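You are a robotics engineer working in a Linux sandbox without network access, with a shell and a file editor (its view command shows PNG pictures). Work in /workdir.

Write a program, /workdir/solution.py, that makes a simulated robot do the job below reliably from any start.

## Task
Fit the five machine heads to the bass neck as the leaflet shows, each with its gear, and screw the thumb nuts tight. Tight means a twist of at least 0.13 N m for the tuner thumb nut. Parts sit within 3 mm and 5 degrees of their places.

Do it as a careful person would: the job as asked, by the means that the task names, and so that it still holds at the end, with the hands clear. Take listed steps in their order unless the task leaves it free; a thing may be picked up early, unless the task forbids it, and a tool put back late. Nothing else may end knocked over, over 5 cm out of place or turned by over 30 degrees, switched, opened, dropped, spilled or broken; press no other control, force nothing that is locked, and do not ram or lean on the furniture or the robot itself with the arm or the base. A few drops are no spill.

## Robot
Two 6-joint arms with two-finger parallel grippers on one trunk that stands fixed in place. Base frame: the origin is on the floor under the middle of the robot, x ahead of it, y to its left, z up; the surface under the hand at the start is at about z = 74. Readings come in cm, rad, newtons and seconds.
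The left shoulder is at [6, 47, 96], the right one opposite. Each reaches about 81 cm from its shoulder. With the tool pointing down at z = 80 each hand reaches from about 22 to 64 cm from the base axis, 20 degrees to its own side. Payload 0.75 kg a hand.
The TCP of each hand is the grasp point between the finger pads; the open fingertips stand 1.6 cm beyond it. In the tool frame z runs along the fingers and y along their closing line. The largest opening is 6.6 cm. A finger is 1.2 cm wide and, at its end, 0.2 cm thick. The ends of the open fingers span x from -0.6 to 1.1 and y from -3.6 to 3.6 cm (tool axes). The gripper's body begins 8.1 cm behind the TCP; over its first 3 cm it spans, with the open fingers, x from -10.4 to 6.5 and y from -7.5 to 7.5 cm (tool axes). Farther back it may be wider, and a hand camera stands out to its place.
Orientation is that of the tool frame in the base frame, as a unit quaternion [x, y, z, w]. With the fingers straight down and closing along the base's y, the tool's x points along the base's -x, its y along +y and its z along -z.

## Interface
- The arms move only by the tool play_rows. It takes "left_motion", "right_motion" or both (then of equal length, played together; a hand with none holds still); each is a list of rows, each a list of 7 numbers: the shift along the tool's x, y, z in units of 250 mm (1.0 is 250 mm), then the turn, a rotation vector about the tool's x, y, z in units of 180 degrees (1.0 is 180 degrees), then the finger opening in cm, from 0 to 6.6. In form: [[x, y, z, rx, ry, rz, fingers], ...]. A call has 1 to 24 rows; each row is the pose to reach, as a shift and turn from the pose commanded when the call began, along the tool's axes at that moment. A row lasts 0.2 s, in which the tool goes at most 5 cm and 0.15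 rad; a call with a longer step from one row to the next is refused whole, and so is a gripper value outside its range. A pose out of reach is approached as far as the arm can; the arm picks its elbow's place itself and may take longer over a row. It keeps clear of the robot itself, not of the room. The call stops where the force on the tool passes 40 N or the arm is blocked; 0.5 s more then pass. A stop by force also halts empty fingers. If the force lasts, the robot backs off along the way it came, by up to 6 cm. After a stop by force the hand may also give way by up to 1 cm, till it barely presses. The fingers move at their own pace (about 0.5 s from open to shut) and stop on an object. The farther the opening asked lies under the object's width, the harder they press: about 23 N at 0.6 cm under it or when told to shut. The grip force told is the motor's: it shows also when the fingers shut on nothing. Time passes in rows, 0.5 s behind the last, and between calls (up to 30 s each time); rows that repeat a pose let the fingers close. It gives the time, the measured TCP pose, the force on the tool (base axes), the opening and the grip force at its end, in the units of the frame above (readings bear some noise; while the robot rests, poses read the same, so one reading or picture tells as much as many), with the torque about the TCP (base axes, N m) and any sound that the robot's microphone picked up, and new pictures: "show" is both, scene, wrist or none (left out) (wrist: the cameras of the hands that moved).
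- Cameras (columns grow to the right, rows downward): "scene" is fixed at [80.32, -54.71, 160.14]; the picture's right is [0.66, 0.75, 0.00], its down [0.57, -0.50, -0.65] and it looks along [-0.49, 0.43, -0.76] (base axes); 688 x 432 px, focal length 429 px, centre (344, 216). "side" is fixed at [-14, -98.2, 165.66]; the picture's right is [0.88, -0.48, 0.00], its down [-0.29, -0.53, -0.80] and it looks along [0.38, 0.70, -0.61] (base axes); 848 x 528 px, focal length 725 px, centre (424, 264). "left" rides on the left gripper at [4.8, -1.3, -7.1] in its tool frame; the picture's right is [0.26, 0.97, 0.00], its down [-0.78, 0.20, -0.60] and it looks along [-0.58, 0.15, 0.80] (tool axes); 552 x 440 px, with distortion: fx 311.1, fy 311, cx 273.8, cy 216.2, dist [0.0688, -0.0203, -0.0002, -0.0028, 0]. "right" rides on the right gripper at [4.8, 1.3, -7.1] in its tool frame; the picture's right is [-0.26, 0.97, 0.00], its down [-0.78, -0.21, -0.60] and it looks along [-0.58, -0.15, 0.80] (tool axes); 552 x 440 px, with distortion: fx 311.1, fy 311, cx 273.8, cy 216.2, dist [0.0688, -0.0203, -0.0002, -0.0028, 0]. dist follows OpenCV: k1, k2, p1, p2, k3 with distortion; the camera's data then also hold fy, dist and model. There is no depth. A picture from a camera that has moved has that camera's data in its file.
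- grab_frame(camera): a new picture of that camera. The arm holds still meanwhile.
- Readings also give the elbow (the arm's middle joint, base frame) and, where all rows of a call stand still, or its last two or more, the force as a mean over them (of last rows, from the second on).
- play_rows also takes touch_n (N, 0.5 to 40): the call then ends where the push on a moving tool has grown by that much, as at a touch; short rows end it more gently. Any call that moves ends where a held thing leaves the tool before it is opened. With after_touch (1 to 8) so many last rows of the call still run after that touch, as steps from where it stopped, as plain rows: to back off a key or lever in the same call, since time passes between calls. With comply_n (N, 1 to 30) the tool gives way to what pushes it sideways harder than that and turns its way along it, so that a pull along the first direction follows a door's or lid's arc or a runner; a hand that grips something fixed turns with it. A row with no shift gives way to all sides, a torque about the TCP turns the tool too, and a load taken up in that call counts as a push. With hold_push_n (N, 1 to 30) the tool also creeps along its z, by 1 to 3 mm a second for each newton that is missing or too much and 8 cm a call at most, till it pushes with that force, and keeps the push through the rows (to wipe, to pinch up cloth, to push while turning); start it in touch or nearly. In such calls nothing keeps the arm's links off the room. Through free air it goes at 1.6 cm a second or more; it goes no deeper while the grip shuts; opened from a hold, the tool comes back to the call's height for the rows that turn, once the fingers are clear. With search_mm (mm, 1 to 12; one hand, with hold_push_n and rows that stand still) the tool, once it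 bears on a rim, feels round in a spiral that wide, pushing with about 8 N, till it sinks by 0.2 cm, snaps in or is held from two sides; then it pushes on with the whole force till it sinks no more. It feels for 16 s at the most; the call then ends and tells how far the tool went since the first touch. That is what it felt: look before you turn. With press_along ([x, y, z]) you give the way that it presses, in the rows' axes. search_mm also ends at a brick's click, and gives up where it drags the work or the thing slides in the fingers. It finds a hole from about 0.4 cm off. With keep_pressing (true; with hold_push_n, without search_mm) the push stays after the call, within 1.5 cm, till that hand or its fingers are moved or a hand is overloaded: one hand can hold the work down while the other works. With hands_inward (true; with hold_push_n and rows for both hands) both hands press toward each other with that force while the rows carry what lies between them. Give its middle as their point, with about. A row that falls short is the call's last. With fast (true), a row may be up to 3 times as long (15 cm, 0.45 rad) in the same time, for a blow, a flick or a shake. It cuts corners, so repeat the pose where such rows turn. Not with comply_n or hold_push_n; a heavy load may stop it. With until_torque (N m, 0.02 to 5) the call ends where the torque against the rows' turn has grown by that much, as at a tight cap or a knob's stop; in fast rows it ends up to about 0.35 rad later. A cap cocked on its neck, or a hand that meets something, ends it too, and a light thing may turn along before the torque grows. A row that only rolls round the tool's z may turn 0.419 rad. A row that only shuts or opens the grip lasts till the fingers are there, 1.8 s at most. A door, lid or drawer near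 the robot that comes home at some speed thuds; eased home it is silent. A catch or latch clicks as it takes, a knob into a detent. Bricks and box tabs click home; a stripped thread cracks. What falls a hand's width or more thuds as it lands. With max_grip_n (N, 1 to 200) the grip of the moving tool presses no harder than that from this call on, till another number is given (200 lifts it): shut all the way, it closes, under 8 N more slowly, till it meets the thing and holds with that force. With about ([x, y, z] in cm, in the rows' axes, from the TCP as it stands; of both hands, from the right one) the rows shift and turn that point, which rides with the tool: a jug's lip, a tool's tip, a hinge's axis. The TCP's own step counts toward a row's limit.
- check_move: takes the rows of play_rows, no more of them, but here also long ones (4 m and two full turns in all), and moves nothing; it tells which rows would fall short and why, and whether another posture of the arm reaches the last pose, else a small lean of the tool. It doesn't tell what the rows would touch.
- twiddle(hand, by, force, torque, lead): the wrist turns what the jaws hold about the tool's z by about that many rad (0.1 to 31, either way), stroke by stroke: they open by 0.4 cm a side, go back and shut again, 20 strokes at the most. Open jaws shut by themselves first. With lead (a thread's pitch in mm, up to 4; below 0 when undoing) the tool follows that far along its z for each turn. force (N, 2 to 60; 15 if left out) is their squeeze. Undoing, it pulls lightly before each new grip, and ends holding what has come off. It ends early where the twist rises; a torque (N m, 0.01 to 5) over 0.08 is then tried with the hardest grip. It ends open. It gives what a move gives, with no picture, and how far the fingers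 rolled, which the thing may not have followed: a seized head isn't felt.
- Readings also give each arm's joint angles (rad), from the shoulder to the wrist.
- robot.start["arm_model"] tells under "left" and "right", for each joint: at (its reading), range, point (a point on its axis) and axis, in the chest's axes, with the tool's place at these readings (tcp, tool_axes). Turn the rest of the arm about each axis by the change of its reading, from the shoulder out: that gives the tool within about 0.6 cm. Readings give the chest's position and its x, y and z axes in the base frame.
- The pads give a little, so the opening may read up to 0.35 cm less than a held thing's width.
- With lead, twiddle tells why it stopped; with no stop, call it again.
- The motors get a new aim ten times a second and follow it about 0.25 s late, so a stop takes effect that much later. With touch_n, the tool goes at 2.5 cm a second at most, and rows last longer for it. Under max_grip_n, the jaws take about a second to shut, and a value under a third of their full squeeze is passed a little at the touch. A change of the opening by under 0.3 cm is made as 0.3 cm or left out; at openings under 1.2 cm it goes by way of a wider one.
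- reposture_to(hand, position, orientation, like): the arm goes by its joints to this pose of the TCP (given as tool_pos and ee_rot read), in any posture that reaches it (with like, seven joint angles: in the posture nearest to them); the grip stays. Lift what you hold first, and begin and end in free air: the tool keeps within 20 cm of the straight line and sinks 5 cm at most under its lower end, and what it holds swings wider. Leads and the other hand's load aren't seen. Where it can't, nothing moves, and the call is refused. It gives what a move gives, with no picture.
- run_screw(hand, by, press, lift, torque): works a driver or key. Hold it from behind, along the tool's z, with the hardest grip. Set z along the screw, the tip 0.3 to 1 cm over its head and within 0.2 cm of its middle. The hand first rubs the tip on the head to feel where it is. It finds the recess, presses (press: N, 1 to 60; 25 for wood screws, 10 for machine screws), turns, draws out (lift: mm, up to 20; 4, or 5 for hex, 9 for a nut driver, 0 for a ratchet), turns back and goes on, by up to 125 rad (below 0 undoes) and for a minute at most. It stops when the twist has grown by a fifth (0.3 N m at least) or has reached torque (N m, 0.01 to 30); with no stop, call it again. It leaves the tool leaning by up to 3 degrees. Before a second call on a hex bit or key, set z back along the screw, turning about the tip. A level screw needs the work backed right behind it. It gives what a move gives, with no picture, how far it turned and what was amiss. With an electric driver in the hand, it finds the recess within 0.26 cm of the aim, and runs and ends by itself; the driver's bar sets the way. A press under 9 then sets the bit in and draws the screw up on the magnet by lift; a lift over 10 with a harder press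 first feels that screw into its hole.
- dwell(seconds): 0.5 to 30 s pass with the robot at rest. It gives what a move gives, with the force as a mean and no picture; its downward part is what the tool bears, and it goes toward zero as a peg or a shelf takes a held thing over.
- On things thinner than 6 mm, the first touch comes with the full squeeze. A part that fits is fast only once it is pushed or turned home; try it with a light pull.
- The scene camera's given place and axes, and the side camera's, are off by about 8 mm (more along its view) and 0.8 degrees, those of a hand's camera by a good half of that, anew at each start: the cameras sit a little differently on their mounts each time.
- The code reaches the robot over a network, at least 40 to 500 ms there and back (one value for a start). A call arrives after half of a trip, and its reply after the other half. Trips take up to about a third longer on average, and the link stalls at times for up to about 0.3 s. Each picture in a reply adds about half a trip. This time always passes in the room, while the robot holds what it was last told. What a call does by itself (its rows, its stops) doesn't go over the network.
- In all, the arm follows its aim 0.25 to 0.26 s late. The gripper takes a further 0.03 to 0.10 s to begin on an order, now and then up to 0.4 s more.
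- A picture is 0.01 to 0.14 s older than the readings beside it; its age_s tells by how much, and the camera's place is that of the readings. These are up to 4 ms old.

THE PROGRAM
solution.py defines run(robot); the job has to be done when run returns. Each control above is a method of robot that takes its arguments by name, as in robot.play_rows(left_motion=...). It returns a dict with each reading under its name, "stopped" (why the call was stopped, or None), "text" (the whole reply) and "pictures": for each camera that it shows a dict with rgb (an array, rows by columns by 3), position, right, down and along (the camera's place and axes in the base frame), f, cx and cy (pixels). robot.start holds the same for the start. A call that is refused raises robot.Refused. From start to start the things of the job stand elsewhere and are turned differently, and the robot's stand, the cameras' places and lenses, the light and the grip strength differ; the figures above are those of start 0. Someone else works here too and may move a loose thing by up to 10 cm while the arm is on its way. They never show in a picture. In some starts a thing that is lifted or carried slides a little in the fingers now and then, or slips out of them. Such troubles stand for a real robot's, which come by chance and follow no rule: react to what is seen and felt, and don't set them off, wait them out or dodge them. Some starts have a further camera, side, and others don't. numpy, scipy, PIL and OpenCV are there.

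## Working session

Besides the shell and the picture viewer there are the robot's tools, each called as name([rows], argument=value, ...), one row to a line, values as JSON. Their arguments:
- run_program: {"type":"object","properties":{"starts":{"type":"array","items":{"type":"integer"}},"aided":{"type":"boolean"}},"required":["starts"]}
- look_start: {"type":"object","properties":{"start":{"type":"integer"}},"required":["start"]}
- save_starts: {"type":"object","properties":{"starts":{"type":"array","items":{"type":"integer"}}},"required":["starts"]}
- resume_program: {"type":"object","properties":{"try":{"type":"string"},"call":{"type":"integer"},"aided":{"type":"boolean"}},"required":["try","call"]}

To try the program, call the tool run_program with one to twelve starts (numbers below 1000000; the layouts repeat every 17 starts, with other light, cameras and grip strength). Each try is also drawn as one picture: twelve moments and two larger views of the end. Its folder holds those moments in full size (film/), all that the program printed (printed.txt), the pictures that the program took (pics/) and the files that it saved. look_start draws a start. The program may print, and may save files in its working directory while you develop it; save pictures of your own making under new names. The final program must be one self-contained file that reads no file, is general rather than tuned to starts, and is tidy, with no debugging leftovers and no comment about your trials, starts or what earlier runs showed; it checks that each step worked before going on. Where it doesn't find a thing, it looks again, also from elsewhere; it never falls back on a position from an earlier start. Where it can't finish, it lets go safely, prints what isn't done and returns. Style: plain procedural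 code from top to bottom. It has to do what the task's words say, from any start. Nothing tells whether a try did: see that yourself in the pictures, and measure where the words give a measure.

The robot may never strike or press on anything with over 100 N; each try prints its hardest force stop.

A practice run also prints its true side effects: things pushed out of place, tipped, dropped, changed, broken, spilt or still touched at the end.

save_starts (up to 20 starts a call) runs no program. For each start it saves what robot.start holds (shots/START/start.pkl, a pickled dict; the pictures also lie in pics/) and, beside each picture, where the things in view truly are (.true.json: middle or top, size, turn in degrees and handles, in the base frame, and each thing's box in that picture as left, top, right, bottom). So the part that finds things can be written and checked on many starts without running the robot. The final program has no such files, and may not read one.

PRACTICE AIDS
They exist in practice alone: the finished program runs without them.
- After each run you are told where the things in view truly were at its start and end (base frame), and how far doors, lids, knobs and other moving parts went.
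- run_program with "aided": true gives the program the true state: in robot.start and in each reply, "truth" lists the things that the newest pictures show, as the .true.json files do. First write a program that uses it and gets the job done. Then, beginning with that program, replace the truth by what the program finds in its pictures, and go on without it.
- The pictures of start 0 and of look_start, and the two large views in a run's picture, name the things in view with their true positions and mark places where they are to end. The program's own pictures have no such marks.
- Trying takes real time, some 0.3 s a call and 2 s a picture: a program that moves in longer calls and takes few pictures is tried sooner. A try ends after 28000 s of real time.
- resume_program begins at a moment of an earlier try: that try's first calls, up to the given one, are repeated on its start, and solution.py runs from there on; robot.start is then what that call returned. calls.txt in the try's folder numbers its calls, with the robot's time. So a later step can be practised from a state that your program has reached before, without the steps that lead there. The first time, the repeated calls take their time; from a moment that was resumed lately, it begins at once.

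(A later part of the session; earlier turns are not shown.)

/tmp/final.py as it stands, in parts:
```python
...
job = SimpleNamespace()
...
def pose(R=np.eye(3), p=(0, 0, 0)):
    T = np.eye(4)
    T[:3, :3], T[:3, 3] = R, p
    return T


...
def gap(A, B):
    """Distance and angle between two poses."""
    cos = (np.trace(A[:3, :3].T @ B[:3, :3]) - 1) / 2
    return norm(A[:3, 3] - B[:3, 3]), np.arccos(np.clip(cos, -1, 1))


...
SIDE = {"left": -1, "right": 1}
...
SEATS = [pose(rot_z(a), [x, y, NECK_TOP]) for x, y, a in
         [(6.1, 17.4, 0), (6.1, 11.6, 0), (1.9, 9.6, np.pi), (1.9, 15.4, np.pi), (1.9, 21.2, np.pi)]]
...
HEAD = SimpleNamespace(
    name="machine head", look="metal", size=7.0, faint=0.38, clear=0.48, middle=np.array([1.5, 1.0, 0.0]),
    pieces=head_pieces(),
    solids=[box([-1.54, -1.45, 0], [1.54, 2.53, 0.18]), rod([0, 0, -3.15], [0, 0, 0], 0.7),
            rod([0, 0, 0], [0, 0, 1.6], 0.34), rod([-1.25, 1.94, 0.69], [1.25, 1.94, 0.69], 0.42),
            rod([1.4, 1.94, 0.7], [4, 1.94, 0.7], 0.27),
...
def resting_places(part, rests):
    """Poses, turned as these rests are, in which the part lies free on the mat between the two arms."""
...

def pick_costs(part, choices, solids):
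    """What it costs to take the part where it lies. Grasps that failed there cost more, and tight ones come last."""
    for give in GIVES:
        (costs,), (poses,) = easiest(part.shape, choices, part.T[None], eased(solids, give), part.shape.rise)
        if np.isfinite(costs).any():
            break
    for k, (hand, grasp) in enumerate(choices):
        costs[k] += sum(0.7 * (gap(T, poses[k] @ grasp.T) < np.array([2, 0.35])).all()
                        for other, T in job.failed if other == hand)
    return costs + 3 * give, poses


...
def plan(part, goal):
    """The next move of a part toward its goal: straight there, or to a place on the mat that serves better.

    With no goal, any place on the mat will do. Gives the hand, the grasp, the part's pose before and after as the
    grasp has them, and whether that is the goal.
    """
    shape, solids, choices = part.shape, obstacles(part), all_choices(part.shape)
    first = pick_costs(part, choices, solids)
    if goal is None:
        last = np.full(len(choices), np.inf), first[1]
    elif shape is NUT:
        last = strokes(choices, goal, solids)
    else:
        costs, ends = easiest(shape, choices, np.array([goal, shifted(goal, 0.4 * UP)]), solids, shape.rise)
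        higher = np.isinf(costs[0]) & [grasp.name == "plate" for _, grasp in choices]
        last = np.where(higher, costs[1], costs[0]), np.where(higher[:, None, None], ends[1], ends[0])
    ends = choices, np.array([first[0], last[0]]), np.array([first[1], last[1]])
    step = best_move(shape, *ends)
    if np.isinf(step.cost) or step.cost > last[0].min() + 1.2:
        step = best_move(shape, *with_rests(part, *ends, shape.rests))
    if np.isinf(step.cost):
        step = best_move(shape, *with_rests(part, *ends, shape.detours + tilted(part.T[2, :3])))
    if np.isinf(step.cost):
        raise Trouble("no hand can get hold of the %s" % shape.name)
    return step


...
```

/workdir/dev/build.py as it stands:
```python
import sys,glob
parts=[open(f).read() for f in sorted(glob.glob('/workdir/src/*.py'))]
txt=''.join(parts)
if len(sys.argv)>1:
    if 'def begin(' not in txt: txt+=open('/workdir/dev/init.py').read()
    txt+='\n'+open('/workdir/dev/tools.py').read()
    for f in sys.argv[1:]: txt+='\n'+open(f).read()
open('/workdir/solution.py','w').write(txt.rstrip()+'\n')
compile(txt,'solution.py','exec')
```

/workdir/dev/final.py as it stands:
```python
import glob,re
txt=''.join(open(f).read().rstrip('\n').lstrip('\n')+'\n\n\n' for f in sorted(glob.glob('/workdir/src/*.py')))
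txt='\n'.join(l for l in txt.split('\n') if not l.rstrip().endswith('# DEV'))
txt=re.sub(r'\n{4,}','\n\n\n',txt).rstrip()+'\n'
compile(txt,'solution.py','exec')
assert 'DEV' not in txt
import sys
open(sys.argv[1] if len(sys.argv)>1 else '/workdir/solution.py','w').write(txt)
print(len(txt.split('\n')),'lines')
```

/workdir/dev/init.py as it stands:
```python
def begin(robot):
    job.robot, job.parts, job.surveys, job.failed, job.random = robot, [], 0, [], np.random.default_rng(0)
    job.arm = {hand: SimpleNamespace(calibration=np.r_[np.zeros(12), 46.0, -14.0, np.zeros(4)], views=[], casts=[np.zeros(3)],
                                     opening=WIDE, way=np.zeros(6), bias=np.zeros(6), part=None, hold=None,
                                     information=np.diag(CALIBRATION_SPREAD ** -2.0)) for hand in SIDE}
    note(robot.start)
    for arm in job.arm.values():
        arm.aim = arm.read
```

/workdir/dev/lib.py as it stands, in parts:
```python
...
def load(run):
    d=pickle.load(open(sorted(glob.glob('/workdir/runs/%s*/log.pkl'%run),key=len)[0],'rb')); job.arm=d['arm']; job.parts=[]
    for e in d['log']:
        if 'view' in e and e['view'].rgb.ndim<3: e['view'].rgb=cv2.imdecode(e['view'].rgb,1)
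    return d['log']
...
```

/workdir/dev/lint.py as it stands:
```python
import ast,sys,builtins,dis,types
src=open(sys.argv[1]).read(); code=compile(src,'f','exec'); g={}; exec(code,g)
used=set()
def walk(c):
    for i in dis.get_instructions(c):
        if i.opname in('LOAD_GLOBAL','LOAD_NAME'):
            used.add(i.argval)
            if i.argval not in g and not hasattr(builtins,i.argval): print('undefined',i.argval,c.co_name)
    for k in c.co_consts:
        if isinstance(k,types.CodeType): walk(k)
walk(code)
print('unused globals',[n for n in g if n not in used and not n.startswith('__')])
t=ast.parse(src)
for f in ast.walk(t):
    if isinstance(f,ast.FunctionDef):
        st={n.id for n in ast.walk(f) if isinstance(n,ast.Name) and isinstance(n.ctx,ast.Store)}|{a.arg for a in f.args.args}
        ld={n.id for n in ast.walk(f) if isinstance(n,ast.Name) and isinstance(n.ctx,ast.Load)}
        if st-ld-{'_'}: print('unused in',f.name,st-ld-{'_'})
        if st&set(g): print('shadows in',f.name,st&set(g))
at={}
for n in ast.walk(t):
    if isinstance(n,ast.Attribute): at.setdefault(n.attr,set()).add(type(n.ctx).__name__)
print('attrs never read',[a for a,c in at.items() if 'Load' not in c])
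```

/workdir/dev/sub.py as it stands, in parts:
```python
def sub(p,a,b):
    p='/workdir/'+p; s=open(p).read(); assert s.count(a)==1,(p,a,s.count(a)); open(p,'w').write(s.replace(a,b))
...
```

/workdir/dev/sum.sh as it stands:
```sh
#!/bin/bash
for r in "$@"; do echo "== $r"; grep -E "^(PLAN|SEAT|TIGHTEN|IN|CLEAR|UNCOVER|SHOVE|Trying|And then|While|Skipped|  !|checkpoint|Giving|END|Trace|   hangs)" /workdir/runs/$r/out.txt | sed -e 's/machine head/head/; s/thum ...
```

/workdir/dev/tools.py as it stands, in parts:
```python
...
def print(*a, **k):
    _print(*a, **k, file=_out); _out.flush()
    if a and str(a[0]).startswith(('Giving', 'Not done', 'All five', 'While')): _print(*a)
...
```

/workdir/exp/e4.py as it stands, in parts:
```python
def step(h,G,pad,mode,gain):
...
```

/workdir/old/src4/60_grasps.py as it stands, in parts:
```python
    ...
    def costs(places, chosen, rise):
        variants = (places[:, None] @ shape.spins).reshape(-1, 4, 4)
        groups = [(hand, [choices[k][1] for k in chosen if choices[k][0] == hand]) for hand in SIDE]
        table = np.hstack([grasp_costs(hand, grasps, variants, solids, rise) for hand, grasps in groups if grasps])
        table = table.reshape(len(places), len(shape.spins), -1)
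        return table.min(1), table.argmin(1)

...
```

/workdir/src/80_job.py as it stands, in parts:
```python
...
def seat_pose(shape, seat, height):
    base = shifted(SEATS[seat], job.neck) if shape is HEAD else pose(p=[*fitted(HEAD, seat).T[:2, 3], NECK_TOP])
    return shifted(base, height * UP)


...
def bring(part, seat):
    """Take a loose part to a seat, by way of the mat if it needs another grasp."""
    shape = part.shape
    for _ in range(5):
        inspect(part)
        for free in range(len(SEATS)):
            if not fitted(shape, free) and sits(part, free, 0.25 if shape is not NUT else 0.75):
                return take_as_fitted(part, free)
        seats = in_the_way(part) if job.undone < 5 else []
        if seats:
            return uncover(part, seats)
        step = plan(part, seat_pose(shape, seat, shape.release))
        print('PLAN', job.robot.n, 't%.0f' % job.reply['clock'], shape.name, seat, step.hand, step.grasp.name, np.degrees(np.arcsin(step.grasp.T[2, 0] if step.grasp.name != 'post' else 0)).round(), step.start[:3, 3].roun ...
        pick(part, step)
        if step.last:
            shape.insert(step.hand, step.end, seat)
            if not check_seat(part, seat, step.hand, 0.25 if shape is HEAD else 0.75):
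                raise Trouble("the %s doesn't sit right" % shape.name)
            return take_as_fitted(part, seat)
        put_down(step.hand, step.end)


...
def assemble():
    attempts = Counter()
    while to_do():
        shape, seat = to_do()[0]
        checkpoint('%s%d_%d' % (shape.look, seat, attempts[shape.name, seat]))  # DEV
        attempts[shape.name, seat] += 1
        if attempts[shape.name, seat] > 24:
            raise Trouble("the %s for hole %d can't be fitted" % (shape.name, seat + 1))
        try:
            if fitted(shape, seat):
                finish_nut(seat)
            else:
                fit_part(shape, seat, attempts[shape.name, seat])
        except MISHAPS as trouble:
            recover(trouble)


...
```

```bash
cd /workdir && python3 - <<'EOF'
exec(open('/workdir/dev/sub.py').read())
sub('src/60_grasps.py','''def pick_costs(part, choices, solids):''','''def failures(choices, poses):
    """For each choice of hand and grasp on a part at its pose: how often that hand has failed in much the same pose."""
    return np.array([sum((gap(failed, T @ grasp.T) < np.array([2, 0.35])).all()
                         for other, failed in job.failed if other == hand) for (hand, grasp), T in zip(choices, poses)])


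def pick_costs(part, choices, solids):''')
sub('src/60_grasps.py','''    for k, (hand, grasp) in enumerate(choices):
        costs[k] += sum(0.7 * (gap(T, poses[k] @ grasp.T) < np.array([2, 0.35])).all()
                        for other, T in job.failed if other == hand)
    return costs + 3 * give, poses
''','''    return costs + 0.7 * failures(choices, poses) + 3 * give, poses
''')
sub('src/60_grasps.py','''    ends = choices, np.array([first[0], last[0]]), np.array([first[1], last[1]])
''','''    last = last[0] + 0.4 * failures(choices, last[1]), last[1]
    ends = choices, np.array([first[0], last[0]]), np.array([first[1], last[1]])
''')
sub('src/80_job.py','''            shape.insert(step.hand, step.end, seat)
''','''            job.failed.append((step.hand, step.end @ step.grasp.T))
            shape.insert(step.hand, step.end, seat)
            job.failed.pop()
''')
sub('src/80_job.py','attempts[shape.name, seat] > 24','attempts[shape.name, seat] > 30')
EOF
python3 dev/final.py /tmp/final.py; python3 dev/lint.py /tmp/final.py
cat > /tmp/g2.py <<'EOF'
exec(open('/workdir/dev/lib.py').read())
cal=pickle.load(open('/tmp/c233.pkl','rb'))
job.arm={h:SimpleNamespace(calibration=cal[h],part=None) for h in SIDE}; job.neck=np.zeros(3); job.failed=[]; job.random=np.random.default_rng(0)
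job.parts=[SimpleNamespace(shape=HEAD,T=SEATS[k].copy(),seat=k) for k in range(4)]
part=SimpleNamespace(shape=HEAD,T=np.eye(4),seat=None); job.parts.append(part)
for i in range(8):
    part.T=resting_places(part,HEAD.rests)[0]
    for _ in range(3):
        t=time.time(); s=plan(part,seat_pose(HEAD,4,0)); T=s.end@s.grasp.T
        print(i,s.hand,s.grasp.name,s.last,'%.2f'%s.cost,T[:3,0].round(2),'%.1fs'%(time.time()-t))
        if s.last: job.failed.append((s.hand,T)); break
        part.T=s.end
EOF
python3 /tmp/g2.py; cat exp/full.py | head -30
```

```text
2182 lines
unused globals ['run']
attrs never read []
0 right plate False 3.43 [-0.98  0.13 -0.14] 0.6s
0 left stud True 2.16 [ 0.5  -0.65  0.57] 0.5s
1 left stud True 2.21 [-0.5   0.65 -0.57] 0.8s
2 right plate False 3.29 [-0.49  0.62 -0.61] 0.8s
2 left stud True 2.24 [ 0.76 -0.31  0.57] 0.8s
3 left stud True 3.84 [-0.06  0.47 -0.88] 0.7s
4 right plate False 3.70 [-0.97 -0.22 -0.07] 0.8s
4 left stud True 2.32 [-0.65  0.38 -0.66] 0.9s
5 left stud True 2.41 [ 0.25 -0.59  0.77] 0.8s
6 right post False 4.44 [-0.1   0.84  0.53] 0.7s
6 left stud True 2.51 [-0.2   0.73 -0.66] 0.9s
7 left stud True 2.62 [ 0.5  -0.65  0.57] 1.0s
_run = run
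@guarded
def run(robot):
    _run(Counted(robot))
    print('END', job.robot.n, job.reply['clock'], 'cpu', _time.process_time())
```

```bash
cd /workdir && python3 dev/build.py exp/full.py
```

```text
(no output)
```

run_program(starts=[233,250,267,284])

```text
start 233: the program ran to its end; ended at 4265 s after 1922 calls; force stops 0; side effects: none; picture: runs/058_start233/film.png
truly, at the start (base frame, cm): machine head middle [69.2, 42.3, 75.2], turned 17.0 degrees; tuner gear middle [51.9, -21.0, 76.4], turned -90.0 degrees; machine head middle [48.4, 9.6, 76.5], turned 156.0 degrees; tuner gear middle [51.9, -26.6, 76.4], turned -90.0 degrees; machine head middle [39.7, 15.3, 75.8], turned 133.0 degrees; tuner gear middle [51.9, -32.2, 76.4], turned -90.0 degrees; machine head middle [52.9, 37.4, 75.2], turned 47.0 degrees; tuner gear middle [51.9, -37.8, 76.4], turned -90.0 degrees; machine head middle [43.5, 25.4, 75.7], turned 58.0 degrees; tuner gear middle [51.9, -43.4, 76.4], turned -90.0 degrees; tuner thumb nut middle [41.8, -30.8, 75.8], turned -133.0 degrees; tuner thumb nut middle [68.3, -12.0, 75.8], turned 106.0 degrees; tuner thumb nut middle [55.8, -23.3, 75.8], turned -131.0 degrees; tuner thumb nut middle [42.6, -35.2, 75.8], turned -13.0 degrees; tuner thumb nut middle [44.7, -48.7, 75.8], turned -107.0 degrees; neck work board middle [58.1, -17.5, 76.3], turned -90.0 degrees
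truly, at the end (base frame, cm): machine head middle [57.4, -2.8, 78.4], turned -93.0 degrees; tuner gear middle [64.3, 0.1, 79.7], turned -13.0 degrees; machine head middle [57.4, 3.0, 78.4], turned -94.0 degrees; tuner gear middle [64.3, -5.7, 79.7], turned -100.0 degrees; machine head middle [67.0, 1.1, 78.4], turned 88.0 degrees; tuner gear middle [60.2, -7.7, 79.7], turned 63.0 degrees; machine head middle [57.4, -8.6, 78.4], turned -93.0 degrees; tuner gear middle [60.2, -1.8, 79.7], turned 47.0 degrees; machine head middle [67.0, -4.8, 78.4], turned 87.0 degrees; tuner gear middle [60.2, 3.9, 79.7], turned 31.0 degrees; tuner thumb nut middle [60.2, -7.7, 80.6], turned -19.0 degrees; tuner thumb nut middle [64.3, 0.1, 80.6], turned 133.0 degrees; tuner thumb nut middle [64.3, -5.7, 80.6], turned -102.0 degrees; tuner thumb nut middle [60.2, -1.9, 80.6], turned 64.0 degrees; tuner thumb nut middle [60.2, 3.9, 80.6], turned -83.0 degrees; bass neck middle [61.9, -30.7, 77.9], turned -90.0 degrees
All five machine heads are on, each with its gear and a tight thumb nut.

start 250: the program ran to its end; ended at 4596 s after 2011 calls; force stops 0; side effects: none; picture: runs/058_start250/film.png
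truly, at the start (base frame, cm): machine head middle [69.2, 42.3, 75.2], turned 17.0 degrees; tuner gear middle [51.9, -21.0, 76.4], turned -90.0 degrees; machine head middle [48.4, 9.7, 76.5], turned 156.0 degrees; tuner gear middle [51.9, -26.6, 76.4], turned -90.0 degrees; machine head middle [39.7, 15.3, 75.8], turned 133.0 degrees; tuner gear middle [51.9, -32.2, 76.4], turned -90.0 degrees; machine head middle [52.9, 37.4, 75.2], turned 47.0 degrees; tuner gear middle [51.9, -37.8, 76.4], turned -90.0 degrees; machine head middle [43.4, 25.4, 75.7], turned 58.0 degrees; tuner gear middle [51.9, -43.4, 76.4], turned -90.0 degrees; tuner thumb nut middle [41.8, -30.8, 75.8], turned -133.0 degrees; tuner thumb nut middle [68.3, -12.0, 75.8], turned 106.0 degrees; tuner thumb nut middle [55.8, -23.3, 75.8], turned -131.0 degrees; tuner thumb nut middle [42.6, -35.2, 75.8], turned -13.0 degrees; tuner thumb nut middle [44.7, -48.7, 75.8], turned -107.0 degrees; neck work board middle [58.1, -17.5, 76.3], turned -90.0 degrees
truly, at the end (base frame, cm): machine head middle [57.5, -2.9, 78.4], turned -93.0 degrees; tuner gear middle [64.3, 0.0, 79.7], turned 4.0 degrees; machine head middle [57.5, 2.9, 78.4], turned -93.0 degrees; tuner gear middle [64.3, -5.9, 79.7], turned 80.0 degrees; machine head middle [67.1, 0.9, 78.4], turned 87.0 degrees; tuner gear middle [60.2, -7.8, 79.7], turned 53.0 degrees; machine head middle [57.4, -8.7, 78.4], turned -93.0 degrees; tuner gear middle [60.2, -2.0, 79.7], turned 49.0 degrees; machine head middle [67.1, -4.9, 78.4], turned 87.0 degrees; tuner gear middle [60.3, 3.7, 79.7], turned -139.0 degrees; tuner thumb nut middle [60.2, -7.8, 80.6], turned -12.0 degrees; tuner thumb nut middle [64.3, -0.1, 80.6], turned 124.0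 degrees; tuner thumb nut middle [64.3, -5.8, 80.6], turned -55.0 degrees; tuner thumb nut middle [60.2, -2.0, 80.6], turned -136.0 degrees; tuner thumb nut middle [60.2, 3.8, 80.6], turned -38.0 degrees; bass neck middle [61.9, -30.8, 77.9], turned -90.0 degrees
All five machine heads are on, each with its gear and a tight thumb nut.

start 267: the program ran to its end; ended at 4151 s after 1989 calls; force stops 0; side effects: none; picture: runs/058_start267/film.png
truly, at the start (base frame, cm): machine head middle [69.2, 42.3, 75.2], turned 17.0 degrees; tuner gear middle [51.9, -21.0, 76.4], turned -90.0 degrees; machine head middle [48.4, 9.7, 76.5], turned 156.0 degrees; tuner gear middle [51.9, -26.6, 76.4], turned -90.0 degrees; machine head middle [39.7, 15.3, 75.8], turned 133.0 degrees; tuner gear middle [51.9, -32.2, 76.4], turned -90.0 degrees; machine head middle [52.9, 37.4, 75.2], turned 47.0 degrees; tuner gear middle [51.9, -37.8, 76.4], turned -90.0 degrees; machine head middle [43.4, 25.4, 75.7], turned 58.0 degrees; tuner gear middle [51.9, -43.4, 76.4], turned -90.0 degrees; tuner thumb nut middle [41.8, -30.8, 75.8], turned -133.0 degrees; tuner thumb nut middle [68.3, -12.0, 75.8], turned 106.0 degrees; tuner thumb nut middle [55.8, -23.3, 75.8], turned -131.0 degrees; tuner thumb nut middle [42.6, -35.2, 75.8], turned -13.0 degrees; tuner thumb nut middle [44.7, -48.7, 75.8], turned -107.0 degrees; neck work board middle [58.1, -17.5, 76.3], turned -90.0 degrees
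truly, at the end (base frame, cm): machine head middle [57.5, 2.9, 78.4], turned -94.0 degrees; tuner gear middle [64.4, -0.1, 79.7], turned 30.0 degrees; machine head middle [67.1, 0.9, 78.4], turned 87.0 degrees; tuner gear middle [60.2, -2.0, 79.7], turned -12.0 degrees; machine head middle [57.5, -8.8, 78.4], turned -93.0 degrees; tuner gear middle [64.4, -5.9, 79.7], turned -99.0 degrees; machine head middle [57.5, -2.9, 78.4], turned -93.0 degrees; tuner gear middle [60.2, -7.8, 79.7], turned 171.0 degrees; machine head middle [67.1, -5.0, 78.4], turned 87.0 degrees; tuner gear middle [60.3, 3.7, 79.7], turned 43.0 degrees; tuner thumb nut middle [60.2, -7.9, 80.6], turned -40.0 degrees; tuner thumb nut middle [64.4, 0.0, 80.6], turned -126.0 degrees; tuner thumb nut middle [64.3, -5.9, 80.6], turned -100.0 degrees; tuner thumb nut middle [60.2, -2.1, 80.6], turned -138.0 degrees; tuner thumb nut middle [60.3, 3.7, 80.6], turned -135.0 degrees; bass neck middle [61.9, -30.8, 77.9], turned -90.0 degrees
All five machine heads are on, each with its gear and a tight thumb nut.

start 284: the program ran to its end; ended at 3975 s after 1891 calls; force stops 0; side effects: none; picture: runs/058_start284/film.png
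truly, at the start (base frame, cm): machine head middle [69.2, 42.3, 75.2], turned 17.0 degrees; tuner gear middle [51.9, -21.0, 76.4], turned -90.0 degrees; machine head middle [48.4, 9.7, 76.5], turned 156.0 degrees; tuner gear middle [51.9, -26.6, 76.4], turned -90.0 degrees; machine head middle [39.7, 15.3, 75.8], turned 133.0 degrees; tuner gear middle [51.9, -32.2, 76.4], turned -90.0 degrees; machine head middle [52.9, 37.4, 75.2], turned 47.0 degrees; tuner gear middle [51.9, -37.8, 76.4], turned -90.0 degrees; machine head middle [43.4, 25.4, 75.7], turned 58.0 degrees; tuner gear middle [51.9, -43.4, 76.4], turned -90.0 degrees; tuner thumb nut middle [41.8, -30.8, 75.8], turned -133.0 degrees; tuner thumb nut middle [68.3, -12.0, 75.8], turned 106.0 degrees; tuner thumb nut middle [55.8, -23.3, 75.8], turned -131.0 degrees; tuner thumb nut middle [42.6, -35.2, 75.8], turned -13.0 degrees; tuner thumb nut middle [44.7, -48.7, 75.8], turned -107.0 degrees
truly, at the end (base frame, cm): machine head middle [57.5, 2.9, 78.4], turned -94.0 degrees; tuner gear middle [64.4, 0.0, 79.7], turned -116.0 degrees; machine head middle [67.1, 0.9, 78.4], turned 87.0 degrees; tuner gear middle [64.4, -5.8, 79.7], turned -13.0 degrees; machine head middle [57.5, -8.7, 78.4], turned -93.0 degrees; tuner gear middle [60.2, -7.7, 79.7], turned 12.0 degrees; machine head middle [57.5, -2.9, 78.4], turned -93.0 degrees; tuner gear middle [60.2, -2.0, 79.7], turned 33.0 degrees; machine head middle [67.1, -4.9, 78.4], turned 87.0 degrees; tuner gear middle [60.3, 3.8, 79.7], turned 85.0 degrees; tuner thumb nut middle [60.2, -7.8, 80.6], turned -16.0 degrees; tuner thumb nut middle [64.3, -5.8, 80.6], turned -100.0 degrees; tuner thumb nut middle [64.3, 0.0, 80.6], turned -56.0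 degrees; tuner thumb nut middle [60.2, -2.0, 80.6], turned -101.0 degrees; tuner thumb nut middle [60.3, 3.8, 80.6], turned -5.0 degrees; bass neck middle [61.9, -30.8, 77.9], turned -90.0 degrees
All five machine heads are on, each with its gear and a tight thumb nut.
```

```bash
cd /workdir && cp -r src old/src13 && python3 dev/final.py && python3 dev/lint.py solution.py; wc -l solution.py; cp solution.py old/final13.py; diff old/final12.py solution.py; dev/sum.sh 058 | tail -60
```

```text
2182 lines
unused globals ['run']
attrs never read []
2181 solution.py
1433a1434,1439
> def failures(choices, poses):
>     """For each choice of hand and grasp on a part at its pose: how often that hand has failed in much the same pose."""
>     return np.array([sum((gap(failed, T @ grasp.T) < np.array([2, 0.35])).all()
>                          for other, failed in job.failed if other == hand) for (hand, grasp), T in zip(choices, poses)])
> 
> 
1440,1443c1446
<     for k, (hand, grasp) in enumerate(choices):
<         costs[k] += sum(0.7 * (gap(T, poses[k] @ grasp.T) < np.array([2, 0.35])).all()
<                         for other, T in job.failed if other == hand)
<     return costs + 3 * give, poses
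---
>     return costs + 0.7 * failures(choices, poses) + 3 * give, poses
1484a1488
>     last = last[0] + 0.4 * failures(choices, last[1]), last[1]
1669c1673
<     if up < max(down + 0.1, 0.45):
---
>     if up <= down + 0.1 * (down > 0.2):
2073a2078
>             job.failed.append((step.hand, step.end @ step.grasp.T))
2074a2080
>             job.failed.pop()
2146c2152
<         if attempts[shape.name, seat] > 24:
---
>         if attempts[shape.name, seat] > 30:
== 058grep: /workdir/runs/058/out.txt: No such file or directory
```

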